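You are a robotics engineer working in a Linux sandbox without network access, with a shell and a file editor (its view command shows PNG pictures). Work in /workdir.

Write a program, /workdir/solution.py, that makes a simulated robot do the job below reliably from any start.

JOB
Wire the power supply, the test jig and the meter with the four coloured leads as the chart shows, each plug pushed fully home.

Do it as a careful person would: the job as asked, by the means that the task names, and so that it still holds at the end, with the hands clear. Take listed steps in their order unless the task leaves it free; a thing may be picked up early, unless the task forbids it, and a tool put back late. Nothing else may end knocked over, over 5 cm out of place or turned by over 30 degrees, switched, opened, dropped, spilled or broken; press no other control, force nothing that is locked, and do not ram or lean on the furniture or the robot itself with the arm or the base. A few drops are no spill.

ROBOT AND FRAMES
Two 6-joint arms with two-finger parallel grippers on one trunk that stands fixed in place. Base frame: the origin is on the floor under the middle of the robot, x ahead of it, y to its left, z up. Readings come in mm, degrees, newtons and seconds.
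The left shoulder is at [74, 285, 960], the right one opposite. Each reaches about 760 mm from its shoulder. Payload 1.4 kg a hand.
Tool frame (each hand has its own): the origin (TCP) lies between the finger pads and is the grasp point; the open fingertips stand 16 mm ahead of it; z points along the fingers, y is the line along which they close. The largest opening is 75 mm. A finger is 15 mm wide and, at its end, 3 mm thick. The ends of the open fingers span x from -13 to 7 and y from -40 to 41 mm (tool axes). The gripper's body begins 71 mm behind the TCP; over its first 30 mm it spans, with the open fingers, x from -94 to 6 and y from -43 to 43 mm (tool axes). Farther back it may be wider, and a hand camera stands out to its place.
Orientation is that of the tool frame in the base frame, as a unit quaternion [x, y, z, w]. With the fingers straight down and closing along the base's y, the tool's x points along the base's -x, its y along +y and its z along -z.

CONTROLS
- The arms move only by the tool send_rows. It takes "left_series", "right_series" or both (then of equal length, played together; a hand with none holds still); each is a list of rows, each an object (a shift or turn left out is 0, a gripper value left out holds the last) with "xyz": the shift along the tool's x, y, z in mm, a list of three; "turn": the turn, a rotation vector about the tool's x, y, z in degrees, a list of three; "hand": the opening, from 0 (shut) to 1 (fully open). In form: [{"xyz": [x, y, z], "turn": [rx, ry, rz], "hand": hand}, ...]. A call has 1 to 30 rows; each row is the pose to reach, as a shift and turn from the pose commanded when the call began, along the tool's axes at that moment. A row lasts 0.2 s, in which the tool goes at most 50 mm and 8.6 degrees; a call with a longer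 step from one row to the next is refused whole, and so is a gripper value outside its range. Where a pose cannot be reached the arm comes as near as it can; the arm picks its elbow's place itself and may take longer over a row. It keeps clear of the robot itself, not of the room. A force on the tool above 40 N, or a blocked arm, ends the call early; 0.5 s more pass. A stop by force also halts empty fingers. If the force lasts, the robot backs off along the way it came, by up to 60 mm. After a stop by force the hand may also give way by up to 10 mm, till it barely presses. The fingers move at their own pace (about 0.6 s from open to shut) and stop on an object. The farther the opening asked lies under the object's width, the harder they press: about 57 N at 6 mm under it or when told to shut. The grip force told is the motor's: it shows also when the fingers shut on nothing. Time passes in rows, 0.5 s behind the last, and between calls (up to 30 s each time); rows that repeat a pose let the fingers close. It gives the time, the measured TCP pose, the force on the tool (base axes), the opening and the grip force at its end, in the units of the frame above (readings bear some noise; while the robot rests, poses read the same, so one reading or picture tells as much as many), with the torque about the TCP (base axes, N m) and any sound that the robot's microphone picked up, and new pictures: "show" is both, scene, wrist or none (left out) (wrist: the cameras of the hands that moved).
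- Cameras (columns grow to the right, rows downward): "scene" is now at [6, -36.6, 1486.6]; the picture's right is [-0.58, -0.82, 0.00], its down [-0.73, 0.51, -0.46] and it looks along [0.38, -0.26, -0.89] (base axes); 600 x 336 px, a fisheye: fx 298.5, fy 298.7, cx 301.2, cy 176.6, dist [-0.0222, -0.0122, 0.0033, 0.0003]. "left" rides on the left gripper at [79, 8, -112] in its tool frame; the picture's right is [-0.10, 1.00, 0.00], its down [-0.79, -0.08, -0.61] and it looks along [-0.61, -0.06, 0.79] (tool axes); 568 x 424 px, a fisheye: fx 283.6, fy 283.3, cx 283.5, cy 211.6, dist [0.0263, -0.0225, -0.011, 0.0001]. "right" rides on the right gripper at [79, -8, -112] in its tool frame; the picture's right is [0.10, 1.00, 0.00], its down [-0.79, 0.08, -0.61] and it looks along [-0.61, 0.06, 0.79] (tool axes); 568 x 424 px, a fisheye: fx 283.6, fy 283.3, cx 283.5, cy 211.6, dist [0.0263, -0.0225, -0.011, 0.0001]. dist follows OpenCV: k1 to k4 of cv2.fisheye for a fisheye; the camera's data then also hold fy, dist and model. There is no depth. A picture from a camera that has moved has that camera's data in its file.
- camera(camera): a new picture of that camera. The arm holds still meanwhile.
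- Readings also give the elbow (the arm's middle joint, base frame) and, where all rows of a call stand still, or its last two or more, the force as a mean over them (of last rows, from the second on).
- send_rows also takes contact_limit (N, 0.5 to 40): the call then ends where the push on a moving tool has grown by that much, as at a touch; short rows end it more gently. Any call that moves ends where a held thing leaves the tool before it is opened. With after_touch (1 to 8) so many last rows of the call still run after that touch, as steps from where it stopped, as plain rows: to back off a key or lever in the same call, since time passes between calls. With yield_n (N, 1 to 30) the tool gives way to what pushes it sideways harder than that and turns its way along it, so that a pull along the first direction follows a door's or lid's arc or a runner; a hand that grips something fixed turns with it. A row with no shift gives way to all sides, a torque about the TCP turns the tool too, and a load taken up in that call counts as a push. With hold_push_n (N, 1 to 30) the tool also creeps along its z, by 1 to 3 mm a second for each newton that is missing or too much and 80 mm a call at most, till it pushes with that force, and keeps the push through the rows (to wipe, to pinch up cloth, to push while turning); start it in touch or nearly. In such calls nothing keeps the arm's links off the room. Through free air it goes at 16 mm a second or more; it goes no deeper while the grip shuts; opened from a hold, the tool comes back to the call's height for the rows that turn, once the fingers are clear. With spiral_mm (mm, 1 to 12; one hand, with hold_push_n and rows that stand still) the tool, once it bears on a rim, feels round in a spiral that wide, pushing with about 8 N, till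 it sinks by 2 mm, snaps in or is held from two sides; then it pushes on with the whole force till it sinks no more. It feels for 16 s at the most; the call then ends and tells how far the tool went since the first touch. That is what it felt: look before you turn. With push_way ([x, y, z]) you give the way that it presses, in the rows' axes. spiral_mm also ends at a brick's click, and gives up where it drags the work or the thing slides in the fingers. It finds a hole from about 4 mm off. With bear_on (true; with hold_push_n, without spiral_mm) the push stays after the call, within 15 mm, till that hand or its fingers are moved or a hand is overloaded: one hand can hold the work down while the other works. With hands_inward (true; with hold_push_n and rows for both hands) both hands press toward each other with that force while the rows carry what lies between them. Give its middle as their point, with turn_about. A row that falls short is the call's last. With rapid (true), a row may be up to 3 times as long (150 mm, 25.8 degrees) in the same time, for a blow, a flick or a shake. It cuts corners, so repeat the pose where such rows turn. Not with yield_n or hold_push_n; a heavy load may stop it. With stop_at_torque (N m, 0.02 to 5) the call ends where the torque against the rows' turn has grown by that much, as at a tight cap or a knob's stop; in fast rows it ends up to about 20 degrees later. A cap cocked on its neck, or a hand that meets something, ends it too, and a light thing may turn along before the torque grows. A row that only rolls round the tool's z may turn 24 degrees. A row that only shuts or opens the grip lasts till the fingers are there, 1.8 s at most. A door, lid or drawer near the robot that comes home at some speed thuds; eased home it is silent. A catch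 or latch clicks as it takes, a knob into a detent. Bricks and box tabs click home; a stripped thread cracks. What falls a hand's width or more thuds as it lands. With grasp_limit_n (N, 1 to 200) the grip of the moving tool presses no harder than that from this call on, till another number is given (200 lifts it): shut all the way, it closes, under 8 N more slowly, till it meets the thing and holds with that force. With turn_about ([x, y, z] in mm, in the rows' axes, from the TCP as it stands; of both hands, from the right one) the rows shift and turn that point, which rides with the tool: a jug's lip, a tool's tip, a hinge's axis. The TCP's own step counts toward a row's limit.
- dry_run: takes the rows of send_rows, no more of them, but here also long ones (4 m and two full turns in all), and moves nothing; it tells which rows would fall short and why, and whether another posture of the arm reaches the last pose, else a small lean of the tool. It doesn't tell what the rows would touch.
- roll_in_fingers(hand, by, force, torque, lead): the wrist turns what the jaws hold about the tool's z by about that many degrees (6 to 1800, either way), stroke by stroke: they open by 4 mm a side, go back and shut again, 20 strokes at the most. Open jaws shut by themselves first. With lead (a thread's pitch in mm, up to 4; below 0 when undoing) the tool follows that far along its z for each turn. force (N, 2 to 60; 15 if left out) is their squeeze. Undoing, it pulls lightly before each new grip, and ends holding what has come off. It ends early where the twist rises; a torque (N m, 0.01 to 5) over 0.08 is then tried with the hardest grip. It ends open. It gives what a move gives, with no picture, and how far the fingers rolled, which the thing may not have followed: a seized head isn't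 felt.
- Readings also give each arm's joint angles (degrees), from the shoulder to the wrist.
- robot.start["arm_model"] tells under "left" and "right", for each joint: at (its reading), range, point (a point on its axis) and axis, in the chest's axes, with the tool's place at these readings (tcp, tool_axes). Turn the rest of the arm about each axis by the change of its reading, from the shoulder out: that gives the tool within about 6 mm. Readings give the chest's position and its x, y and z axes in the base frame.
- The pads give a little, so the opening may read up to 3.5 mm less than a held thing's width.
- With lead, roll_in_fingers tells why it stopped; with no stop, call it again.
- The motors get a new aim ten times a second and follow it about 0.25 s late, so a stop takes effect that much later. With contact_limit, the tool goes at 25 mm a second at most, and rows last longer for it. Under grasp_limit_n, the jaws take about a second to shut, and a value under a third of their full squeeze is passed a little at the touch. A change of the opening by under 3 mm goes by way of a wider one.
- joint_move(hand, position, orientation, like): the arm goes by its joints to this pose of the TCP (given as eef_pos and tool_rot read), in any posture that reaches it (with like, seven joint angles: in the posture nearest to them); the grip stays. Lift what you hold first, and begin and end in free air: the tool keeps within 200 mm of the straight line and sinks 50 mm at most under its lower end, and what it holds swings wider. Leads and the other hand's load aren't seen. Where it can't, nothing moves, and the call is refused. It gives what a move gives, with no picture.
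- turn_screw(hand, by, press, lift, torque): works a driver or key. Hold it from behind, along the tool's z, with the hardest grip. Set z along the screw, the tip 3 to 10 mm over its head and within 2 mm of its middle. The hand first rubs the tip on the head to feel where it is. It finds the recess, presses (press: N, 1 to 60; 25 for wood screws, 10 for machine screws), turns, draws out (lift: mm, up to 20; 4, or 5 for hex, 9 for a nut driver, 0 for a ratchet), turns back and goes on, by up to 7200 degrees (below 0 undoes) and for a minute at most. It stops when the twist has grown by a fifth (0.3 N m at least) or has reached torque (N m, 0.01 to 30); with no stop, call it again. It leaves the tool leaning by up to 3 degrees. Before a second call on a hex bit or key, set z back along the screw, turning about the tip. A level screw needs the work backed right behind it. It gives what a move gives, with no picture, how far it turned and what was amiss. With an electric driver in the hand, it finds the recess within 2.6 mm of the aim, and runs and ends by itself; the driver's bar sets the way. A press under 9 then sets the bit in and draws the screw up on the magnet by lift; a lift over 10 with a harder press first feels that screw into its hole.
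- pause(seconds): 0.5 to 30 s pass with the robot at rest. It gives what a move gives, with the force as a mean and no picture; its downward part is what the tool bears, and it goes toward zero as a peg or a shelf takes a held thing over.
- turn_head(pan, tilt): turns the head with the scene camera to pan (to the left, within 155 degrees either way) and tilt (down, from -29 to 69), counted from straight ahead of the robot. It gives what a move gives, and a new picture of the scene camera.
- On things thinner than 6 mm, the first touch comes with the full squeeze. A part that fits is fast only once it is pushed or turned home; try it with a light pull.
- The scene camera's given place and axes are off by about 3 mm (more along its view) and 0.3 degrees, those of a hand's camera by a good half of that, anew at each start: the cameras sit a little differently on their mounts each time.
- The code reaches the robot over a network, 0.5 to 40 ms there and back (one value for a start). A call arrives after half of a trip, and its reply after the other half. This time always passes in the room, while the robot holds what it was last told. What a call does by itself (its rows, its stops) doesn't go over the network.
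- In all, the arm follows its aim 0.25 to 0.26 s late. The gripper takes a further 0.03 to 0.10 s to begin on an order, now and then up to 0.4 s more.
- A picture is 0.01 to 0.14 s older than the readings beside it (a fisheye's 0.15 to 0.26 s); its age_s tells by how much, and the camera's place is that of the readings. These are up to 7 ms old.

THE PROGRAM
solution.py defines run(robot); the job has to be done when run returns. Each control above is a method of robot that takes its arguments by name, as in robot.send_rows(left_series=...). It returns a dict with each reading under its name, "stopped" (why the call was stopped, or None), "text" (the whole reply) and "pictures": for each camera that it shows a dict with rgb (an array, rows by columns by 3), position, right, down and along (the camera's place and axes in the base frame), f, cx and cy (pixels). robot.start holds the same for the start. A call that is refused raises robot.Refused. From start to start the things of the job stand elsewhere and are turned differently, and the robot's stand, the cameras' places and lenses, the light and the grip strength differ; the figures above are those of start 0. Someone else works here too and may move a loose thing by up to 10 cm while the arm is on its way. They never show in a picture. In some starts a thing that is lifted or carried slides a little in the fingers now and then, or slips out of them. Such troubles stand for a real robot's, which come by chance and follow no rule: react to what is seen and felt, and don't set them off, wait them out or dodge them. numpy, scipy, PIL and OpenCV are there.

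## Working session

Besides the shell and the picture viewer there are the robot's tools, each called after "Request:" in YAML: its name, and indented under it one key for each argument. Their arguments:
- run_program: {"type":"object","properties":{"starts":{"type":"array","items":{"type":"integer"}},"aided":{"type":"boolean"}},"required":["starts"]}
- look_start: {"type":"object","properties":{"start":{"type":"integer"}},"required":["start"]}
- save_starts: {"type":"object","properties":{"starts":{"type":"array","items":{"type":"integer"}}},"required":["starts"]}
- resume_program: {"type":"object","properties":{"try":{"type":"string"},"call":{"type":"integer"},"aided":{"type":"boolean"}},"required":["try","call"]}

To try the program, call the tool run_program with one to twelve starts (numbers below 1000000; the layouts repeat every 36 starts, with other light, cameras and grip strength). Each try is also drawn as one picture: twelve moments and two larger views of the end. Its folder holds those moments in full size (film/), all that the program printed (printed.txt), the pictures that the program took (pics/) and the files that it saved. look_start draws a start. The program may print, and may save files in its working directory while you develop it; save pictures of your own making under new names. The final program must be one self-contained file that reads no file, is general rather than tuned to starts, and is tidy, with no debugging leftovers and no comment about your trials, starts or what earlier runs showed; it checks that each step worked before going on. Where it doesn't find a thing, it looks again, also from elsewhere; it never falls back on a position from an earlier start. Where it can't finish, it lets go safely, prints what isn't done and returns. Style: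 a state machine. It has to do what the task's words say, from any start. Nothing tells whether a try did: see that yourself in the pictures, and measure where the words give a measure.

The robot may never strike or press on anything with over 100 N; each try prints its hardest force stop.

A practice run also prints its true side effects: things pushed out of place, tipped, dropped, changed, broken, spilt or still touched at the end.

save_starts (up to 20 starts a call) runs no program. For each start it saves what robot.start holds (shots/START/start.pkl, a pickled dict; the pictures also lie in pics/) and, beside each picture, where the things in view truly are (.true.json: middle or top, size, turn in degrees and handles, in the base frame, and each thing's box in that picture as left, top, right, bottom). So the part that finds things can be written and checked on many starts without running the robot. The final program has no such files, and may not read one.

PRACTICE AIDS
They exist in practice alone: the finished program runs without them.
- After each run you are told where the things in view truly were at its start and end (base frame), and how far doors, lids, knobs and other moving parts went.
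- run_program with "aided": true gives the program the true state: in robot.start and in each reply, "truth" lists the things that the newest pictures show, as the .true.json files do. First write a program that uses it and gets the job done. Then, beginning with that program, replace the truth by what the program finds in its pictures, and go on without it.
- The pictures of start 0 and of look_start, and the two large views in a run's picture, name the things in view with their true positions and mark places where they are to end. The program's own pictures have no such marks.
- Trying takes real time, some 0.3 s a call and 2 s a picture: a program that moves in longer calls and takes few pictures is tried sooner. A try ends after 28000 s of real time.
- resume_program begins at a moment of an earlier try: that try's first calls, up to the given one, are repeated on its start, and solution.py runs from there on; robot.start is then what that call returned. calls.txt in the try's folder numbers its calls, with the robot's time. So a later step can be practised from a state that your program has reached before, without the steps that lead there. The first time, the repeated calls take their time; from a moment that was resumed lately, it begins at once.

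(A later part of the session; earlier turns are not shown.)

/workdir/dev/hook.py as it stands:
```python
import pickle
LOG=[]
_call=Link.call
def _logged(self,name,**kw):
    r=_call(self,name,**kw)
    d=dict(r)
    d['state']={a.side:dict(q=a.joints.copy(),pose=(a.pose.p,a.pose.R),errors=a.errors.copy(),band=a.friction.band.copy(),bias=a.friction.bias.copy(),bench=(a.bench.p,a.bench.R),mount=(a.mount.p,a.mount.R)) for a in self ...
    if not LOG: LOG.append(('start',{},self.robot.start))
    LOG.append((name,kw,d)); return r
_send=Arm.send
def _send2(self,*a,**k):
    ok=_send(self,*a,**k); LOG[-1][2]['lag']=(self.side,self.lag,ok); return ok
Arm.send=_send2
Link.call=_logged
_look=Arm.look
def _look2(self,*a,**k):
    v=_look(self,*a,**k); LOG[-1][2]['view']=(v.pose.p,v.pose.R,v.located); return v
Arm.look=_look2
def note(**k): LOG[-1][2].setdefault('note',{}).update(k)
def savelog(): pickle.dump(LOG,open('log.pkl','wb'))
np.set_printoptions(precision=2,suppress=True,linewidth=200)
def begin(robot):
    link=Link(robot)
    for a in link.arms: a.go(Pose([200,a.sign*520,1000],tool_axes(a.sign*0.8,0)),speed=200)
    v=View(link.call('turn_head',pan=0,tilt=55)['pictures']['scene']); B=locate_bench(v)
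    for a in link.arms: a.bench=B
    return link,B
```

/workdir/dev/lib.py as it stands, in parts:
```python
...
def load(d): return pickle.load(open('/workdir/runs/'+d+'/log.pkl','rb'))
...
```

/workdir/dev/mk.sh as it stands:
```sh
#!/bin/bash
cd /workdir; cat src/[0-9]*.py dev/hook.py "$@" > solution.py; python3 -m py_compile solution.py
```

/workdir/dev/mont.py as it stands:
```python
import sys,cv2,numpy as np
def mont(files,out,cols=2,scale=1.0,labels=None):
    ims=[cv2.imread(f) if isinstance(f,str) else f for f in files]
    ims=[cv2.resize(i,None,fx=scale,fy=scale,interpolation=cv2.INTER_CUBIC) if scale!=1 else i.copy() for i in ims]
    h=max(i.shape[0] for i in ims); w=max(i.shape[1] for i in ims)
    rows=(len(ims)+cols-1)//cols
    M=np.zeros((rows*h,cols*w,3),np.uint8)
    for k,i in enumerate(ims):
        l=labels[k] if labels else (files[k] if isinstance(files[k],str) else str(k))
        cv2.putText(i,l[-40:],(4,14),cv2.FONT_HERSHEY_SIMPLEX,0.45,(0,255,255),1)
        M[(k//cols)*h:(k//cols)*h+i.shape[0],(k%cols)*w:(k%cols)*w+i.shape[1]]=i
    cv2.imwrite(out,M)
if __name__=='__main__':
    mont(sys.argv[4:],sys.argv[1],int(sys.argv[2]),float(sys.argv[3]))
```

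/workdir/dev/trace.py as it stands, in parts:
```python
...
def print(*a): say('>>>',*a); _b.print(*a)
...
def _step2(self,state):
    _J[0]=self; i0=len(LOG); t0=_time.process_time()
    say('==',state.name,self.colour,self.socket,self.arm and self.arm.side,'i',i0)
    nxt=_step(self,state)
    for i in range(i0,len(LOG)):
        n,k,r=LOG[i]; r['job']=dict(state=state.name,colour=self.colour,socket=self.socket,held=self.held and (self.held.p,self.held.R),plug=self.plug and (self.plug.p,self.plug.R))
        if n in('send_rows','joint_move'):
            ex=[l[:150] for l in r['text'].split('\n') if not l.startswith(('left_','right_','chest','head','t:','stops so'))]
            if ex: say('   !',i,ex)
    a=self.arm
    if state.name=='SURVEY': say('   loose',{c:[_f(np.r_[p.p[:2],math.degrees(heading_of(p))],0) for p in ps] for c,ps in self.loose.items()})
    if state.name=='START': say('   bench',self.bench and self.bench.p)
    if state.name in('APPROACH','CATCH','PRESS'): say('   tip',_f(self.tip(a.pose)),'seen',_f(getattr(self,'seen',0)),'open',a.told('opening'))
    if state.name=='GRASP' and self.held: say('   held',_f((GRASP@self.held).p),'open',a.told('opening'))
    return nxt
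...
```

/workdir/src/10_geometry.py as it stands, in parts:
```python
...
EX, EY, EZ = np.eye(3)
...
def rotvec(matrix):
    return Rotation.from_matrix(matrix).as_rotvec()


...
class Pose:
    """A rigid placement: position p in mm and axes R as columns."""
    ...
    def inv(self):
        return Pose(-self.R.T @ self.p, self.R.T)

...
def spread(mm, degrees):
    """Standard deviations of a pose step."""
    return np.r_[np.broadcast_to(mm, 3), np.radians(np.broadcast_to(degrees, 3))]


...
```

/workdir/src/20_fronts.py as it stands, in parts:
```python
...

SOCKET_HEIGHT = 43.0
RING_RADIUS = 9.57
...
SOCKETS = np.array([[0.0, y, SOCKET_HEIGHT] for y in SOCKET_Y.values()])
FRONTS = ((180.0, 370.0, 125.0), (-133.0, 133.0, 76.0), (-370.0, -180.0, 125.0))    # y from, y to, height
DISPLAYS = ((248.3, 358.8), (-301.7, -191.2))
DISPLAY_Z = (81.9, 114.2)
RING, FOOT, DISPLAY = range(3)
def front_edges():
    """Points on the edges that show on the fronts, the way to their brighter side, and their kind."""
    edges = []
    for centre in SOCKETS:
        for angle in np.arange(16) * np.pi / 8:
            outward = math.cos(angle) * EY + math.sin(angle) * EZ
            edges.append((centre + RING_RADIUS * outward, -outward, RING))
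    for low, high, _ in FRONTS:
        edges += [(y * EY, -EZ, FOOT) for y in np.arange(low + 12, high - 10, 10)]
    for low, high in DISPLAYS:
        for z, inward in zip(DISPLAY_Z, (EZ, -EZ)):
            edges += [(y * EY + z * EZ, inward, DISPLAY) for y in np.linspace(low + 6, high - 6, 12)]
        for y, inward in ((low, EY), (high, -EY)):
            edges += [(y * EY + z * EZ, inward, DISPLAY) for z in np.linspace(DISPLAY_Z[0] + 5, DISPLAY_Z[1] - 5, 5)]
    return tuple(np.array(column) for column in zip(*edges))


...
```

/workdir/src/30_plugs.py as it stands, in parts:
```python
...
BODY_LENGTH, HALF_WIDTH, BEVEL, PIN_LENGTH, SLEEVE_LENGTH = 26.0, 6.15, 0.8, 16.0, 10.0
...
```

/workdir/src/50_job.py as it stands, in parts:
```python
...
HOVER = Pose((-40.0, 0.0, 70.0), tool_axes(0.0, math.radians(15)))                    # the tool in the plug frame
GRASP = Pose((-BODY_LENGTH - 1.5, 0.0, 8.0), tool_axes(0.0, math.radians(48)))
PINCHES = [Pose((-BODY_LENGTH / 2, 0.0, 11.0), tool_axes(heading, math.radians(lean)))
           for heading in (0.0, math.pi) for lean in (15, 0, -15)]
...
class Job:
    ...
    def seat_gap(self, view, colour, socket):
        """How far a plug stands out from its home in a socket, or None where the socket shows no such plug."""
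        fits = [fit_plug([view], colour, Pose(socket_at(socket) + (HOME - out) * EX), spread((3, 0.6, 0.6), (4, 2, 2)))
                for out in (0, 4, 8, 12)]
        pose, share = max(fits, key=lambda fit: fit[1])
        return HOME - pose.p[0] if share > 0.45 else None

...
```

```bash
cd /workdir && sed -i "s/l.startswith(('left_','right_','chest','head','t:','stops so'))/l.startswith(('left_','right_','chest','head','t:','stops so','left joints','right joints','heard: snap'))/" dev/trace.py && cat > dev/sum.py <<'E'
import sys,glob,re
AB=dict(START='',CALIBRATE='',SURVEY='\n    ',SEARCH='SEARCH ',CHOOSE='',AIM='a',GRASP='g',SHIFT=' SHIFT ',MEASURE='m',APPROACH='p',CATCH='c',PRESS='P',RELEASE='r',CHECK='k',REGRASP=' REGRASP ',PUT_DOWN=' PUTDOWN ',INSPECT=' I',FINISH=' F')
for d in sorted(sum((glob.glob(f'/workdir/runs/{a}*') for a in sys.argv[1:]),[]),key=lambda d:(d.split('_start')[0],int(d.split('_start')[1]))):
    try: T=open(d+'/trace.txt').read().split('\n')
    except FileNotFoundError: print(d,'no trace'); continue
    out=''; prev=None
    for l in T:
        if l.startswith('=='):
            w=l.split(); s=w[1]
            if prev=='CHOOSE': out+='%s>%s(%s)@%s '%(w[2][:3],''.join(w[3:-3]),w[-3][0],w[-1])
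            out+=AB.get(s,' '+s+' '); prev=s
        elif l.startswith('>>>'): out+=' «'+l[4:].split(': ')[-1]+'» '
        elif l.startswith('   !') and 'joints allow' not in l: out+=' !'+re.sub(r"[\[\]'\"]",'',l[5:70])+' '
        elif 'Traceback' in l: out+=' CRASH '+T[-3]
        elif l.startswith('     look') and 'False' in l: out+='?'
    print(d.split('/')[-1],' | '.join(x.strip() for x in out.split('\n') if x.strip()))
E
python3 dev/sum.py 019; grep -v "joints allow" runs/019_start1/trace.txt | grep -E "held|== (CHECK|PRESS|SURVEY)|snap|loose|share" | cut -c1-160 | sed -n 22,200p | grep -v "^== "
```

```text
019_start1 bla>0V(l)@23 agmppcPrk | bla>IN-(l)@62 agmpcPrk | red>24V(l)@98 agmppcPrk | red>IN+(l)@139 agmppcPrk | blu>COM(r)@178 agmpppcPrk | blu>C(r)@220 agmpcPrk | yel>A(r)@256 agmpppppcPrk | yel>VOLT(r)@303 ag?mpppcPrk | I F
   fit_plug black [-1.0 99.9 42.9] hd -1 d [1.2 -0.1 -0.1] [-4.0 -0.2 -0.8] share 0.55 loc True
   fit_plug black [-1.2 99.8 43.0] hd -1 d [5.0 -0.2 -0.0] [-4.5 -0.0 -0.6] share 0.55 loc True
   fit_plug black [-10.1 99.8 43.0] hd 0 d [0.1 -0.2 -0.0] [-2.6 -0.1 0.2] share 0.00 loc True
   fit_plug black [-14.2 99.7 43.0] hd 1 d [-0.0 -0.3 -0.0] [-2.1 -0.0 1.0] share 0.00 loc True
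   loose {'red': ['[-120 -84 6]', '[-142 63 6]'], 'blue': ['[-137 -161 -18]', '[-86 -21 -18]'], 'yellow': ['[-160 -368 -30]', '[-84 -238 -30]']}
   fit_plug red [-141.7 64.0 6.2] hd 6 d [0.9 -0.4 0.0] [1.3 -1.2 -0.1] share 1.00 loc True
   fit_plug red [-138.7 64.2 4.2] hd 6 d [3.0 -0.1 -2.0] [0.2 -0.7 0.0] share 1.00 loc True
   held [-1.9 2.7 -1.1] open 11.8
   fit_held red tip [-0.0 -0.2 -1.5] pitch -0.9 [0.17 0.18 0.13 0.17] [-0.0 -0.0 -0.3 -0.4] loc True
     F 16 True [19.1 -0.3 3.4] snap
   fit_plug red [-2.3 219.9 42.9] hd -1 d [-0.1 -0.1 -0.1] [2.7 0.1 -0.5] share 0.95 loc True
   fit_plug red [-2.4 219.9 43.0] hd -1 d [3.8 -0.1 0.0] [2.7 0.3 -0.6] share 0.95 loc True
   fit_plug red [-7.5 220.0 43.2] hd -0 d [2.7 0.0 0.2] [2.0 0.2 -0.4] share 0.61 loc True
   fit_plug red [-13.2 220.0 43.1] hd -1 d [1.0 0.0 0.1] [2.0 0.0 -0.8] share 0.50 loc True
   loose {'red': ['[-122 -82 -54]'], 'blue': ['[-138 -164 -24]', '[-86 -21 -18]'], 'yellow': ['[-163 -369 -36]', '[-84 -238 -30]']}
   fit_plug red [-120.9 -83.4 6.3] hd -58 d [0.5 0.5 0.2] [-1.0 -1.3 1.7] share 0.95 loc True
   fit_plug red [-117.5 -87.3 4.1] hd -58 d [5.1 0.8 -2.1] [0.4 -1.2 -0.2] share 1.00 loc True
   held [-2.8 2.5 -2.4] open 11.8
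   fit_held red tip [-0.0 -0.1 -2.0] pitch -1.0 [0.19 0.28 0.17 0.19] [-0.0 -0.0 -0.5 -0.5] loc True
     F 16 True [22.8 0.9 2.8] snap
   fit_plug red [-2.1 50.4 43.3] hd 1 d [0.1 0.4 0.3] [12.2 -0.1 0.8] share 0.77 loc True
   fit_plug red [-2.3 50.4 43.4] hd 1 d [3.9 0.4 0.4] [12.6 0.2 0.6] share 0.77 loc True
   fit_plug red [-5.3 50.4 43.3] hd 0 d [4.9 0.4 0.3] [12.5 1.6 0.1] share 0.72 loc True
   fit_plug red [-9.6 50.6 43.3] hd 1 d [4.6 0.6 0.3] [11.2 0.3 1.1] share 0.49 loc True
   loose {'blue': ['[-86 -21 -18]', '[-136 -164 -24]'], 'yellow': ['[-160 -368 -30]', '[-84 -238 -30]']}
   fit_plug blue [-135.5 -161.7 5.9] hd -18 d [1.2 0.2 -0.3] [0.2 -0.8 -0.1] share 1.00 loc True
   fit_plug blue [-132.7 -161.7 4.2] hd -17 d [2.6 0.9 -2.0] [3.2 0.6 1.5] share 1.00 loc True
   held [-1.1 0.0 -1.4] open 12.0
   fit_held blue tip [-0.0 1.0 -1.3] pitch -0.4 [0.17 0.13 0.16 0.16] [0.0 0.0 -0.5 -0.5] loc True
     F 14 True [19.0 1.4 3.5] snap
   fit_plug blue [-2.4 -329.6 42.9] hd -1 d [-0.2 0.4 -0.1] [0.1 0.3 -1.1] share 0.80 loc True
   fit_plug blue [-2.5 -329.6 43.0] hd -1 d [3.7 0.4 0.0] [0.1 0.5 -1.1] share 0.82 loc True
   fit_plug blue [-9.7 -329.5 43.1] hd -2 d [0.5 0.5 0.1] [-1.4 0.2 -2.2] share 0.59 loc True
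   fit_plug blue [-11.3 -329.5 43.2] hd -2 d [2.9 0.5 0.2] [-0.1 0.2 -2.2] share 0.41 loc True
   loose {'blue': ['[-93 -27 54]'], 'yellow': ['[-161 -369 -36]', '[-84 -238 -30]']}
   fit_plug blue [-93.7 -27.1 6.2] hd 57 d [-0.3 0.2 0.0] [-0.7 -1.2 2.7] share 0.91 loc True
   fit_plug blue [-90.9 -23.7 4.0] hd 58 d [4.4 -0.4 -2.1] [3.8 -0.5 1.6] share 1.00 loc True
   held [-4.8 1.0 -5.6] open 11.8
   fit_held blue tip [-0.0 0.1 -1.4] pitch -0.7 [0.18 0.24 0.25 0.24] [0.0 0.0 -0.8 -0.7] loc True
     F 14 True [20.8 -1.9 3.6] snap
   fit_plug blue [-2.3 -100.1 43.3] hd -1 d [-0.1 -0.1 0.3] [-12.6 0.4 -0.9] share 0.72 loc True
   fit_plug blue [-2.6 -100.1 43.5] hd -1 d [3.6 -0.1 0.5] [-13.4 0.5 -0.7] share 0.77 loc True
   fit_plug blue [-8.9 -100.6 43.2] hd -1 d [1.3 -0.6 0.2] [-11.6 0.3 -1.0] share 0.44 loc True
   fit_plug blue [-9.5 -100.7 43.3] hd -1 d [4.7 -0.7 0.3] [-10.1 0.5 -0.5] share 0.40 loc True
   loose {'yellow': ['[-161 -369 -36]', '[-84 -239 -30]']}
   fit_plug yellow [-82.4 -238.9 5.4] hd -31 d [-0.1 -0.0 -0.8] [1.8 -0.2 -0.7] share 0.91 loc True
   fit_plug yellow [-79.3 -240.0 3.9] hd -31 d [3.2 0.6 -2.3] [0.2 -0.4 -0.4] share 0.98 loc True
   held [-5.4 1.2 -4.6] open 11.8
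   fit_held yellow tip [-0.0 -0.2 -2.1] pitch -1.0 [0.17 0.20 0.22 0.22] [-0.0 -0.0 -0.7 -0.8] loc True
     F 14 True [20.7 -3.5 2.9] snap
   fit_plug yellow [-1.9 -1.1 43.2] hd 0 d [0.3 -1.1 0.2] [-7.2 -0.1 0.0] share 0.63 loc True
   fit_plug yellow [-2.1 -1.1 43.4] hd -0 d [4.1 -1.1 0.4] [-7.2 0.1 -0.0] share 0.63 loc True
   fit_plug yellow [-6.5 -1.0 43.1] hd 1 d [3.7 -1.0 0.1] [-7.1 0.2 1.0] share 0.53 loc True
   fit_plug yellow [-9.5 -1.3 43.3] hd 0 d [4.7 -1.3 0.3] [-5.0 0.3 0.5] share 0.50 loc True
   loose {'yellow': ['[-152 -370 -96]']}
   fit_plug yellow [-147.6 -368.9 5.9] hd -93 d [0.9 -0.1 -0.3] [0.4 1.1 -2.5] share 0.91 loc True
   fit_plug yellow [-148.7 -372.3 2.3] hd -92 d [3.4 -0.9 -3.8] [0.9 -0.4 0.8] share 0.98 loc False
   held [-0.3 1.0 0.6] open 12.0
   fit_held yellow tip [-0.0 0.3 -2.1] pitch -1.8 [0.12 0.15 0.13 0.12] [-0.0 -0.0 -0.8 -0.9] loc True
     F 16 True [20.8 -0.7 3.6] snap
   fit_plug yellow [-1.7 -219.9 42.7] hd 1 d [0.5 0.1 -0.3] [-0.8 0.7 0.7] share 0.91 loc True
   fit_plug yellow [-1.8 -219.9 42.9] hd 1 d [4.4 0.1 -0.1] [-0.8 0.9 0.7] share 0.91 loc True
   fit_plug yellow [-9.4 -220.1 43.1] hd -1 d [0.8 -0.1 0.1] [0.4 -0.1 -0.6] share 0.55 loc True
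   fit_plug yellow [-13.7 -220.1 43.1] hd -0 d [0.5 -0.1 0.1] [1.4 0.0 -0.5] share 0.45 loc True
   loose {'yellow': ['[-152 -370 -96]']}
```

```bash
cd /workdir && dev/mk.sh dev/trace.py && python3 - <<'E'
exec(open('dev/lib.py').read())
L=load('019_start1')
for i,(n,k,r) in enumerate(L):
    j=r.get('job')
    if j and j['state']=='GRASP' and n=='send_rows' and i<120:
        sd='left' if 'left_series' in k else 'right'; P=Pose(*j['plug']); T=Pose(*r['state'][sd]['pose']); D=P.inv()@T
        print(i,D.p,np.degrees(rotvec(D.R@GRASP.R.T)),r[sd+'_ft_force'],r[sd+'_opening'])
E
```

```text
28 [-32.57   1.43  22.87] [0.86 0.82 0.79] [0.5, -0.1, 4.3] 29.5
30 [-23.87  -0.01  10.66] [-0.28 -0.41 -0.42] [-5.2, -1.5, 5.1] 29.5
31 [-23.56   0.    10.75] [-0.47 -0.5  -0.53] [-5.8, -1.0, 4.7] 11.8
32 [-20.91   0.96  57.21] [-0.35 -0.83 -0.57] [-1.0, -1.9, -5.7] 11.8
67 [-31.1   -2.83  22.76] [-0.45  0.63  0.84] [0.8, 1.0, 3.9] 29.8
69 [-23.11  -3.72  11.7 ] [-0.27 -0.65 -0.22] [-4.7, 0.5, 5.4] 29.8
70 [-22.29  -3.91  11.8 ] [-0.29 -0.79 -0.23] [-5.3, 1.1, 5.2] 11.8
71 [-18.37  -5.01  61.65] [-0.67 -1.51 -0.32] [-1.4, -1.5, -6.3] 11.8
103 [-31.09  -1.77  25.19] [-0.09  0.41  0.18] [0.7, 0.8, 3.6] 29.8
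105 [-26.69  -4.72   8.71] [-0.23 -0.17  0.01] [-4.6, 3.5, 3.5] 29.8
106 [-25.66  -5.3    8.93] [-0.27 -0.32  0.11] [-4.3, 4.0, 3.9] 11.8
107 [-24.09  -6.94  54.55] [-0.47 -0.45 -0.02] [-0.7, 0.4, -6.0] 11.8
```

```bash
cd /workdir && python3 - <<'E'
p='src/20_fronts.py'; s=open(p).read()
s=s.replace("SOCKET_HEIGHT = 43.0","SOCKET_HEIGHT = 45.0\nFOOT_HEIGHT = 2.0")
s=s.replace("FRONTS = ((180.0, 370.0, 125.0), (-133.0, 133.0, 76.0), (-370.0, -180.0, 125.0))    # y from, y to, height","FRONTS = ((180.0, 370.0), (-133.0, 133.0), (-370.0, -180.0))")
s=s.replace("for low, high, _ in FRONTS","for low, high in FRONTS").replace("(y * EY, -EZ, FOOT)","(y * EY + FOOT_HEIGHT * EZ, -EZ, FOOT)")
s=s.replace("DISPLAY_Z = (81.9, 114.2)","DISPLAY_Z = (83.9, 116.2)")
open(p,'w').write(s)
p='src/50_job.py'; s=open(p).read()
s=s.replace("GRASP = Pose((-BODY_LENGTH - 1.5, 0.0, 8.0)","GRASP = Pose((-BODY_LENGTH - 2.5, 0.0, 11.0)")
s=s.replace("spread((3, 0.6, 0.6), (4, 2, 2))","spread((3, 0.6, 0.6), (10, 2, 2))")
s=s.replace("Pose((-BODY_LENGTH / 2, 0.0, 11.0)","Pose((-BODY_LENGTH / 2, 0.0, 12.5)")
open(p,'w').write(s)
E
dev/mk.sh dev/trace.py
```

```text
(no output)
```

Request:
run_program:
  starts: [0,2,3,4,5,6]
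  aided: true

```text
start 0: the program ran to its end; ended at 795 s after 500 calls; force stops 0; side effects: none; picture: runs/020_start0/film.png
truly, at the start (base frame, mm): black test lead middle [229.0, 21.0, 735.0]; black plug middle [291.0, 138.0, 746.0], turned -62.0 degrees; black plug middle [362.0, 6.0, 747.0], turned -62.0 degrees; red test lead middle [284.0, -103.0, 743.0]; red plug middle [404.0, -43.0, 746.0], turned -96.0 degrees; red plug middle [384.0, -192.0, 747.0], turned -98.0 degrees; blue test lead middle [352.0, -237.0, 743.0]; blue plug middle [420.0, -121.0, 746.0], turned -65.0 degrees; blue plug middle [486.0, -255.0, 746.0], turned -64.0 degrees; yellow test lead middle [319.0, -383.0, 743.0]; yellow plug middle [452.0, -362.0, 746.0], turned -115.0 degrees; yellow plug middle [389.0, -498.0, 746.0], turned -115.0 degrees; spool of purple wire middle [545.0, -560.0, 763.0], turned -90.0 degrees; spool of grey wire middle [545.0, -645.0, 763.0], turned -90.0 degrees
truly, at the end (base frame, mm): black test lead middle [424.0, 116.0, 771.0]; black plug middle [523.0, 175.0, 785.0], turned -90.0 degrees; black plug middle [523.0, 0.0, 785.0], turned -90.0 degrees; red test lead middle [417.0, 34.0, 759.0]; red plug middle [522.0, 120.0, 785.0], turned -90.0 degrees; red plug middle [523.0, -51.0, 785.0], turned -89.0 degrees; blue test lead middle [427.0, -305.0, 759.0]; blue plug middle [522.0, -200.0, 785.0], turned -90.0 degrees; blue plug middle [522.0, -430.0, 785.0], turned -91.0 degrees; yellow test lead middle [427.0, -224.0, 760.0]; yellow plug middle [523.0, -100.0, 785.0], turned -90.0 degrees; yellow plug middle [523.0, -320.0, 785.0], turned -90.0 degrees; spool of purple wire middle [545.0, -560.0, 763.0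], turned -90.0 degrees; carton of cable ties middle [545.0, 445.0, 760.0], turned -93.0 degrees; spool of grey wire middle [545.0, -645.0, 763.0], turned -90.0 degrees
black plug for IN -: not in its socket
black plug for 0 V: not where it was seen
black plug for 0 V: not where it was seen
red plug for 24 V: the hole was not found

start 2: the program ran to its end; ended at 585 s after 364 calls; force stops 0; side effects: none; picture: runs/020_start2/film.png
truly, at the start (base frame, mm): black test lead middle [231.0, 186.0, 738.0]; black plug middle [331.0, 275.0, 746.0], turned -83.0 degrees; black plug middle [352.0, 127.0, 747.0], turned -82.0 degrees; red test lead middle [329.0, 76.0, 743.0]; red plug middle [427.0, 168.0, 746.0], turned -80.0 degrees; red plug middle [452.0, 20.0, 746.0], turned -80.0 degrees; blue test lead middle [305.0, -119.0, 743.0]; blue plug middle [371.0, -10.0, 746.0], turned -61.0 degrees; blue plug middle [444.0, -141.0, 746.0], turned -61.0 degrees; yellow test lead middle [232.0, -268.0, 738.0]; yellow plug middle [345.0, -195.0, 746.0], turned -91.0 degrees; yellow plug middle [342.0, -345.0, 746.0], turned -91.0 degrees
truly, at the end (base frame, mm): black test lead middle [416.0, 186.0, 762.0]; black plug middle [523.0, 275.0, 785.0], turned -90.0 degrees; black plug middle [523.0, 100.0, 785.0], turned -90.0 degrees; red test lead middle [415.0, 137.0, 760.0]; red plug middle [520.0, 220.0, 785.0], turned -90.0 degrees; red plug middle [523.0, 50.0, 785.0], turned -90.0 degrees; blue test lead middle [423.0, -210.0, 760.0]; blue plug middle [523.0, -101.0, 785.0], turned -89.0 degrees; blue plug middle [522.0, -330.0, 785.0], turned -90.0 degrees; yellow test lead middle [422.0, -110.0, 761.0]; yellow plug middle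 [523.0, 0.0, 785.0], turned -89.0 degrees; yellow plug middle [523.0, -220.0, 785.0], turned -90.0 degrees; carton of cable ties middle [545.0, 545.0, 760.0], turned -93.0 degrees; carton of crimps middle [545.0, 460.0, 760.0], turned -91.0 degrees; spool of grey wire middle [545.0, -545.0, 763.0], turned -90.0 degrees; spool of purple wire middle [545.0, -460.0, 763.0], turned -90.0 degrees

start 3: the program ran to its end; ended at 500 s after 307 calls; force stops 0; side effects: none; picture: runs/020_start3/film.png
truly, at the start (base frame, mm): black test lead middle [368.0, 188.0, 744.0]; black plug middle [486.0, 254.0, 746.0], turned -95.0 degrees; black plug middle [473.0, 105.0, 746.0], turned -95.0 degrees; red test lead middle [324.0, 72.0, 743.0]; red plug middle [417.0, 169.0, 746.0], turned -78.0 degrees; red plug middle [449.0, 23.0, 746.0], turned -78.0 degrees; blue test lead middle [340.0, -121.0, 743.0]; blue plug middle [431.0, -23.0, 746.0], turned -77.0 degrees; blue plug middle [466.0, -169.0, 746.0], turned -77.0 degrees; yellow test lead middle [296.0, -306.0, 743.0]; yellow plug middle [382.0, -202.0, 746.0], turned -74.0 degrees; yellow plug middle [424.0, -346.0, 746.0], turned -74.0 degrees
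truly, at the end (base frame, mm): black test lead middle [416.0, 188.0, 762.0]; black plug middle [523.0, 275.0, 785.0], turned -90.0 degrees; black plug middle [523.0, 100.0, 785.0], turned -90.0 degrees; red test lead middle [415.0, 144.0, 760.0]; red plug middle [523.0, 220.0, 785.0], turned -90.0 degrees; red plug middle [523.0, 50.0, 785.0], turned -91.0 degrees; blue test lead middle [422.0, -216.0, 766.0]; blue plug middle [523.0, -100.0, 785.0], turned -90.0 degrees; blue plug middle [522.0, -330.0, 785.0], turned -90.0 degrees; yellow test lead middle [361.0, -257.0, 755.0]; yellow plug middle [382.0, -202.0, 746.0], turned -77.0 degrees; yellow plug middle [522.0, -220.0, 785.0], turned -90.0 degrees; carton of cable ties middle [545.0, 545.0, 760.0], turned -93.0 degrees; carton of crimps middle [545.0, 460.0, 760.0], turned -91.0 degrees; spool of grey wire middle [545.0, -545.0, 763.0], turned -90.0 degrees; spool of purple wire middle [545.0, -460.0, 763.0], turned -90.0 degrees
Not done: the yellow lead is not home in A.

start 4: the program ran to its end; ended at 553 s after 325 calls; force stops 0; side effects: none; picture: runs/020_start4/film.png
truly, at the start (base frame, mm): black test lead middle [306.0, 231.0, 743.0]; black plug middle [433.0, 277.0, 746.0], turned -104.0 degrees; black plug middle [397.0, 131.0, 746.0], turned -104.0 degrees; red test lead middle [324.0, -124.0, 744.0]; red plug middle [418.0, -28.0, 746.0], turned -78.0 degrees; red plug middle [448.0, -175.0, 746.0], turned -78.0 degrees; blue test lead middle [287.0, -223.0, 743.0]; blue plug middle [381.0, -128.0, 746.0], turned -79.0 degrees; blue plug middle [411.0, -275.0, 746.0], turned -79.0 degrees; yellow test lead middle [336.0, -372.0, 743.0]; yellow plug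 middle [465.0, -337.0, 746.0], turned -109.0 degrees; yellow plug middle [417.0, -479.0, 746.0], turned -109.0 degrees
truly, at the end (base frame, mm): black test lead middle [417.0, 87.0, 761.0]; black plug middle [522.0, 175.0, 785.0], turned -90.0 degrees; black plug middle [523.0, 0.0, 785.0], turned -90.0 degrees; red test lead middle [416.0, 34.0, 762.0]; red plug middle [523.0, 120.0, 785.0], turned -90.0 degrees; red plug middle [523.0, -51.0, 785.0], turned -89.0 degrees; blue test lead middle [429.0, -306.0, 758.0]; blue plug middle [523.0, -200.0, 785.0], turned -90.0 degrees; blue plug middle [521.0, -430.0, 785.0], turned -90.0 degrees; yellow test lead middle [426.0, -218.0, 759.0]; yellow plug middle [523.0, -100.0, 785.0], turned -90.0 degrees; yellow plug middle [522.0, -320.0, 785.0], turned -90.0 degrees; spool of purple wire middle [545.0, -560.0, 763.0], turned -90.0 degrees; spool of grey wire middle [545.0, -645.0, 763.0], turned -90.0 degrees; carton of cable ties middle [545.0, 445.0, 760.0], turned -93.0 degrees

start 5: the program ran to its end; ended at 557 s after 338 calls; force stops 0; side effects: none; picture: runs/020_start5/film.png
truly, at the start (base frame, mm): black test lead middle [348.0, 353.0, 743.0]; black plug middle [468.0, 413.0, 746.0], turned -97.0 degrees; black plug middle [449.0, 265.0, 746.0], turned -97.0 degrees; red test lead middle [281.0, -45.0, 743.0]; red plug middle [348.0, 71.0, 746.0], turned -62.0 degrees; red plug middle [413.0, -60.0, 746.0], turned -63.0 degrees; blue test lead middle [314.0, -50.0, 743.0]; blue plug middle [446.0, -3.0, 746.0], turned -105.0 degrees; blue plug middle [395.0, -150.0, 746.0], turned -99.0 degrees; yellow test lead middle [284.0, -278.0, 743.0]; yellow plug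 middle [401.0, -213.0, 746.0], turned -95.0 degrees; yellow plug middle [388.0, -363.0, 746.0], turned -95.0 degrees
truly, at the end (base frame, mm): black test lead middle [417.0, 187.0, 761.0]; black plug middle [522.0, 275.0, 785.0], turned -90.0 degrees; black plug middle [523.0, 100.0, 785.0], turned -90.0 degrees; red test lead middle [416.0, 137.0, 763.0]; red plug middle [523.0, 220.0, 785.0], turned -90.0 degrees; red plug middle [523.0, 50.0, 785.0], turned -90.0 degrees; blue test lead middle [424.0, -199.0, 760.0]; blue plug middle [523.0, -100.0, 785.0], turned -90.0 degrees; blue plug middle [516.0, -330.0, 785.0], turned -90.0 degrees; yellow test lead middle [422.0, -111.0, 760.0]; yellow plug middle [523.0, 0.0, 785.0], turned -90.0 degrees; yellow plug middle [523.0, -220.0, 785.0], turned -90.0 degrees; spool of grey wire middle [545.0, -545.0, 763.0], turned -90.0 degrees; carton of cable ties middle [545.0, 545.0, 760.0], turned -93.0 degrees; spool of purple wire middle [545.0, -460.0, 763.0], turned -90.0 degrees; carton of crimps middle [545.0, 460.0, 760.0], turned -91.0 degrees
blue plug for COM: not home
yellow plug for A: not in its socket

start 6: the program ran to its end; ended at 682 s after 422 calls; force stops 0; side effects: none; picture: runs/020_start6/film.png
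truly, at the start (base frame, mm): black test lead middle [296.0, 296.0, 743.0]; black plug middle [430.0, 303.0, 746.0], turned -121.0 degrees; black plug middle [353.0, 174.0, 746.0], turned -121.0 degrees; red test lead middle [315.0, -60.0, 744.0]; red plug middle [416.0, 30.0, 746.0], turned -82.0 degrees; red plug middle [435.0, -119.0, 746.0], turned -83.0 degrees; blue test lead middle [242.0, -118.0, 743.0]; blue plug middle [368.0, -74.0, 746.0], turned -106.0 degrees; blue plug middle [330.0, -220.0, 747.0], turned -104.0 degrees; yellow test lead middle [287.0, -263.0, 743.0]; yellow plug middle [417.0, -227.0, 746.0], turned -108.0 degrees; yellow plug middle [370.0, -369.0, 746.0], turned -108.0 degrees
truly, at the end (base frame, mm): black test lead middle [387.0, 168.0, 776.0]; black plug middle [472.0, 225.0, 785.0], turned -90.0 degrees; black plug middle [473.0, 50.0, 785.0], turned -91.0 degrees; red test lead middle [365.0, 84.0, 761.0]; red plug middle [471.0, 170.0, 785.0], turned -90.0 degrees; red plug middle [473.0, 0.0, 785.0], turned -90.0 degrees; blue test lead middle [380.0, -254.0, 762.0]; blue plug middle [473.0, -150.0, 785.0], turned -90.0 degrees; blue plug middle [472.0, -380.0, 785.0], turned -91.0 degrees; yellow test lead middle [376.0, -168.0, 758.0]; yellow plug middle [473.0, -50.0, 785.0], turned -90.0 degrees; yellow plug middle [472.0, -270.0, 785.0], turned -89.0 degrees; spool of purple wire middle [495.0, -510.0, 763.0], turned -90.0 degrees; spool of grey wire middle [495.0, -595.0, 763.0], turned -90.0 degrees; carton of cable ties middle [495.0, 495.0, 760.0], turned -93.0 degrees; carton of crimps middle [495.0, 410.0, 760.0], turned -91.0 degrees
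yellow plug for VOLT: not where it was seen
yellow plug for VOLT: not where it was seen
yellow plug for VOLT: not where it was seen
```

```bash
cd /workdir && python3 dev/sum.py 020; du -sh runs; df -h . | tail -1
```

```text
020_start0 bla>IN-(l)@25 agmpppcPrk? «not in its socket» | bla>0V(l)@65 a SHIFT | bla>0V(l)@89 a «not where it was seen» | bla>0V(l)@97 a «not where it was seen» | red>24V(l)@107 agmpppppppcPpppppppppppppcPpcPpcPppp «the hole was not found»  PUTDOWN | bla>0V(l)@229 agmppcPrk | red>24V(l)@269 agmpcPrk | red>IN+(r)@305 agmppcPrk | blu>COM(r)@343 agmpppcPrk | blu>C(r)@384 agmppcPrk | yel>A(r)@424 agmppcPrk | yel>VOLT(r)@463 ag?mppcP !491 stopped in row 5 (right hand): the arm was blocked; the com rk | I F
020_start2 bla>IN-(l)@25 agmpcPrk | bla>0V(l)@61 agmppcPrk | red>24V(l)@100 agmppcPrk | red>IN+(l)@143 agmppcPrk | blu>COM(r)@181 agmppcP !209 stopped in row 5 (right hand): the arm was blocked (hand on rk | blu>C(r)@223 agmpppcPrk | yel>A(r)@265 a SHIFT | yel>A(r)@290 agmppcPrk | yel>VOLT(r)@329 agmppcPrk | I F
020_start3 bla>0V(l)@23 agmppppcPrk | bla>IN-(l)@68 agmpppcPrk | red>24V(l)@109 agmppcPrk | red>IN+(l)@149 agmppcPrk | blu>COM(r)@186 agmpppcPrk | blu>C(r)@228 agmpppcPrk | yel>VOLT(r)@271 agmppcPrk | SEARCH  F «the yellow lead is not home in A.»
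020_start4 bla>IN-(l)@24 agmpcPrk | bla>0V(l)@59 agmppcPrk | red>24V(l)@99 agmppcPrk | red>IN+(r)@138 agmppcPrk | blu>COM(r)@176 agmppcPrk | blu>C(r)@217 agmppcPrk | yel>A(r)@256 agmpcPrk | yel>VOLT(r)@291 aagmpcPrk | I F
020_start5 bla>IN-(l)@24 agmppcPrk | bla>0V(l)@62 agmpcPrk | red>24V(l)@97 agmpcPrk | red>IN+(l)@134 agmpcPrk | blu>COM(r)@169 agmppppcPrk «not home» | blu>C(r)@217 agmpppcPrk | yel>A(r)@261 agmpppcPrk? «not in its socket» | yel>VOLT(r)@302 agmppcPrk | I F
020_start6 bla>IN-(l)@24 agmpppppcPrk | bla>0V(l)@71 agmpppppcPrk | red>24V(l)@118 agmpppcPrk | red>IN+(r)@163 agmpppcPrk | blu>COM(r)@204 a SHIFT | blu>COM(r)@226 agmppppcPrk | blu>C(r)@271 agmpppcPrk | yel>A(r)@314 agmppppcPrk | yel>VOLT(r)@358 a?a «not where it was seen» | yel>VOLT(r)@368 a?a «not where it was seen» | yel>VOLT(r)@378 a?a «not where it was seen» | yel>VOLT(r)@389 agmppcPrk | I F
1.5G	runs
/dev/vda        252G  3.0G   79G   4% /
```

```bash
cd /workdir && cat > dev/seg.sh <<'E'
#!/bin/bash
# seg.sh run from to : trace lines between call indices
awk -v a=$2 -v b=$3 '/^==/{i=$NF} i>=a && i<b' /workdir/runs/$1/trace.txt | cut -c1-${4:-200}
E
chmod +x dev/seg.sh; dev/seg.sh 020_start2 103 139 | grep -v find; dev/seg.sh 020_start2 185 219 300| grep -v find; dev/seg.sh 020_start5 173 214 | grep -v find
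```

```text
== GRASP red 24 V left i 105
     look 106 True [0.9 1.0 -0.0 -0.2 -0.0 0.2] 
   fit_plug red [-96.0 170.2 6.0] hd 8 d [0.9 -0.5 -0.2] [-1.5 -0.7 -1.5] share 1.00 loc True
   held [-0.5 -2.2 -1.3] open 11.5
== MEASURE red 24 V left i 110
     look 111 True [0.8 1.9 0.4 0.0 -0.1 0.3] tip [-100.5 0.0 1.1]
   fit_held red tip [-0.0 -0.1 -0.3] pitch 0.6 [0.18 0.16 0.18 0.21] [0.0 0.0 -0.7 -0.8] loc True
     look 113 True [-0.2 -0.7 0.1 -0.1 -0.1 -0.2] tip [-30.3 1.1 2.8]
== APPROACH red 24 V left i 114
     look 116 True [-0.0 -0.5 0.1 -0.0 -0.1 -0.1] tip [-2.6 -1.3 3.2]
   tip [-2.5 -0.9 3.1] seen [-2.6 -1.3 3.2] open 11.5
== APPROACH red 24 V left i 117
     look 119 True [0.3 -0.3 -0.1 0.0 -0.1 0.0] tip [-3.7 0.6 1.6]
   tip [-3.9 0.8 1.6] seen [-3.7 0.6 1.6] open 11.5
== CATCH red 24 V left i 120
   tip [5.4 0.2 -0.1] seen [-3.7 0.6 1.6] open 11.5
== PRESS red 24 V left i 121
     F 3 True [8.0 0.6 0.5] 
     F 6 True [9.3 0.3 1.1] 
     F 8 True [13.1 0.1 1.7] 
     F 10 True [15.1 0.1 2.2] 
     F 12 True [16.3 0.6 2.5] 
     F 14 True [17.9 0.9 3.0] 
     F 16 True [18.4 1.0 3.6] 
     F 18 True [18.8 0.9 3.8] 
     F 20 True [19.3 0.8 4.3] 
     F 0.0 True [15.5 1.2 1.2] 
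     look 131 True [-1.3 -1.0 -1.2 0.1 0.1 -0.3] tip [14.2 -0.0 -0.1]
   tip [14.9 0.8 0.5] seen [-3.7 0.6 1.6] open 11.5
== RELEASE red 24 V left i 132
== CHECK red 24 V left i 134
     look 135 True [0.3 0.4 0.1 0.0 0.2 0.1] 
   fit_plug red [-4.1 220.2 45.0] hd -1 d [-1.9 0.2 -0.0] [3.6 -0.7 -0.7] share 1.00 loc True
   fit_plug red [-4.2 220.2 45.1] hd -1 d [2.0 0.2 0.1] [3.5 -0.5 -0.7] share 1.00 loc True
   fit_plug red [-4.8 220.2 45.2] hd -1 d [5.4 0.2 0.2] [3.2 0.2 -0.8] share 0.82 loc True
   fit_plug red [-12.4 220.3 45.1] hd -1 d [1.8 0.3 0.1] [2.9 0.0 -0.6] share 0.55 loc True
== SURVEY red 24 V left i 136
   loose {'red': ['[-71 21 -12]'], 'blue': ['[-79 -135 30]', '[-154 -4 30]'], 'yellow': ['[-181 -345 0]', '[-180 -195 0]']}
== GRASP blue COM right i 186
     look 187 True [1.2 -1.6 0.5 -0.2 -0.3 -0.2] 
   fit_plug blue [-79.8 -134.5 6.2] hd 30 d [1.0 0.0 0.1] [1.1 -0.8 0.8] share 1.00 loc True
   held [-7.3 0.0 -5.0] open 11.7
== MEASURE blue COM right i 191
     look 192 True [1.5 -0.1 -0.5 0.1 0.0 0.0] tip [-95.9 4.9 0.6]
   fit_held blue tip [-0.0 -0.5 0.1] pitch -0.9 [0.26 0.22 0.33 0.34] [0.0 0.0 -0.5 -0.5] loc True
     look 194 True [1.6 1.1 0.4 0.0 -0.2 0.1] tip [-28.9 -1.2 -0.0]
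== APPROACH blue COM right i 195
     look 197 True [0.8 -1.1 -0.2 0.1 -0.1 -0.2] tip [0.5 -2.0 7.6]
   tip [0.2 -1.5 7.8] seen [0.5 -2.0 7.6] open 11.7
== APPROACH blue COM right i 198
     look 200 True [0.2 -0.1 -0.2 0.1 -0.0 0.0] tip [-3.4 -0.0 0.8]
   tip [-3.5 0.0 1.0] seen [-3.4 -0.0 0.8] open 11.5
== CATCH blue COM right i 201
   tip [4.6 -0.6 0.5] seen [-3.4 -0.0 0.8] open 11.5
== PRESS blue COM right i 202
     F 3 True [6.7 -0.5 1.3] 
     F 6 True [11.5 -0.3 2.5] 
     F 8 True [12.9 -0.2 2.9] 
     F 10 True [13.9 0.0 3.4] 
     F 12 True [14.9 0.3 3.9] 
     F 14 True [15.8 0.4 4.4] 
     F 16 True [16.5 0.4 4.8] 
     F 18 False [16.8 0.1 2.0] snap
     F 0.0 True [16.2 -0.3 1.7] 
     look 211 True [-0.5 0.1 -1.2 0.1 0.2 -0.0] tip [15.6 -0.2 0.4]
   ! 209 ['stopped in row 5 (right hand): the arm was blocked (hand on something outside); the commanded pose is now the measured one']
   tip [15.9 -0.2 1.1] seen [-3.4 -0.0 0.8] open 11.5
== RELEASE blue COM right i 212
== CHECK blue COM right i 214
     look 215 True [0.2 -0.2 -0.5 -0.1 0.3 0.1] 
   fit_plug blue [-1.5 -330.0 45.1] hd -1 d [0.7 0.0 0.1] [0.4 -1.0 -0.6] share 0.84 loc True
   fit_plug blue [-1.6 -330.0 45.2] hd -1 d [4.6 0.0 0.2] [0.4 -0.9 -0.6] share 0.84 loc True
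   fit_plug blue [-8.3 -329.9 45.2] hd -0 d [1.9 0.1 0.2] [1.1 0.1 -0.5] share 0.43 loc True
   fit_plug blue [-15.1 -329.8 45.0] hd -0 d [-0.9 0.2 -0.0] [2.8 0.0 -0.1] share 0.34 loc True
== SURVEY blue COM right i 216
   loose {'blue': ['[-158 -28 72]'], 'yellow': ['[-181 -345 0]', '[-207 -193 174]']}
== GRASP blue COM right i 174
     look 175 True [0.9 -1.2 0.2 0.2 -0.0 0.0] 
   fit_plug blue [-127.2 -151.5 6.2] hd -9 d [0.7 1.0 0.1] [2.0 -0.5 1.1] share 1.00 loc True
   held [-5.4 0.0 -4.9] open 11.7
== MEASURE blue COM right i 179
     look 180 True [1.6 -2.0 0.3 0.0 -0.1 -0.3] tip [-102.6 -0.8 -0.5]
   fit_held blue tip [-0.0 -1.2 -0.5] pitch -0.7 [0.21 0.20 0.30 0.32] [0.0 0.0 -0.8 -0.7] loc True
     look 182 True [0.3 -0.1 -0.3 -0.0 -0.1 -0.0] tip [-28.2 -1.1 1.9]
== APPROACH blue COM right i 183
     look 185 True [-0.2 0.5 -0.1 0.1 -0.0 -0.0] tip [0.9 0.0 5.8]
   tip [1.0 -0.2 5.7] seen [0.9 0.0 5.8] open 11.7
== APPROACH blue COM right i 186
     look 188 True [0.0 -0.0 -0.2 -0.0 -0.0 0.0] tip [-5.5 1.0 2.2]
   tip [-5.5 0.9 2.3] seen [-5.5 1.0 2.2] open 11.7
== APPROACH blue COM right i 189
     look 191 True [0.1 0.4 0.1 0.0 -0.1 0.1] tip [-3.6 0.8 1.5]
   tip [-3.7 0.5 1.4] seen [-3.6 0.8 1.5] open 11.7
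== APPROACH blue COM right i 192
     look 194 True [-0.2 0.4 0.1 0.1 -0.0 0.1] tip [-2.4 0.3 1.8]
   tip [-2.3 -0.0 1.7] seen [-2.4 0.3 1.8] open 11.7
== CATCH blue COM right i 195
   tip [4.7 0.4 1.9] seen [-2.4 0.3 1.8] open 11.7
== PRESS blue COM right i 196
     F 3 True [6.6 -0.3 0.9] 
     F 6 True [9.1 -0.7 1.3] 
     F 8 True [13.2 -0.8 1.9] 
     F 10 True [15.3 -1.0 2.4] 
     F 12 True [16.1 -1.0 2.5] 
     F 14 True [17.0 -1.0 3.0] 
     F 16 True [17.4 -1.1 3.3] 
     F 18 True [18.2 -0.7 3.6] 
     F 20 True [18.8 -0.5 4.0] 
     F 0.0 True [13.9 -1.0 1.3] 
     look 206 True [-0.8 0.9 -1.0 0.2 0.2 -0.0] tip [13.0 -0.0 0.2]
   tip [13.4 -0.5 0.5] seen [-2.4 0.3 1.8] open 11.7
== RELEASE blue COM right i 207
== CHECK blue COM right i 209
     look 210 True [0.6 -0.3 -0.3 0.0 0.2 -0.1] 
   fit_plug blue [-5.1 -330.0 44.9] hd -1 d [-2.9 0.0 -0.1] [-8.5 0.5 -1.4] share 0.88 loc True
   fit_plug blue [-5.3 -330.0 45.1] hd -1 d [0.9 0.0 0.1] [-8.4 0.7 -1.4] share 0.88 loc True
   fit_plug blue [-5.5 -330.0 45.2] hd -1 d [4.7 0.0 0.2] [-8.3 0.8 -1.4] share 0.88 loc True
   fit_plug blue [-5.6 -330.0 45.3] hd -1 d [8.6 0.0 0.3] [-8.9 1.3 -1.2] share 0.84 loc True
>>> blue plug for COM: not home
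== SURVEY blue COM right i 211
   loose {'blue': ['[-104 -36 54]'], 'yellow': ['[-136 -363 -6]', '[-123 -214 -6]']}
```

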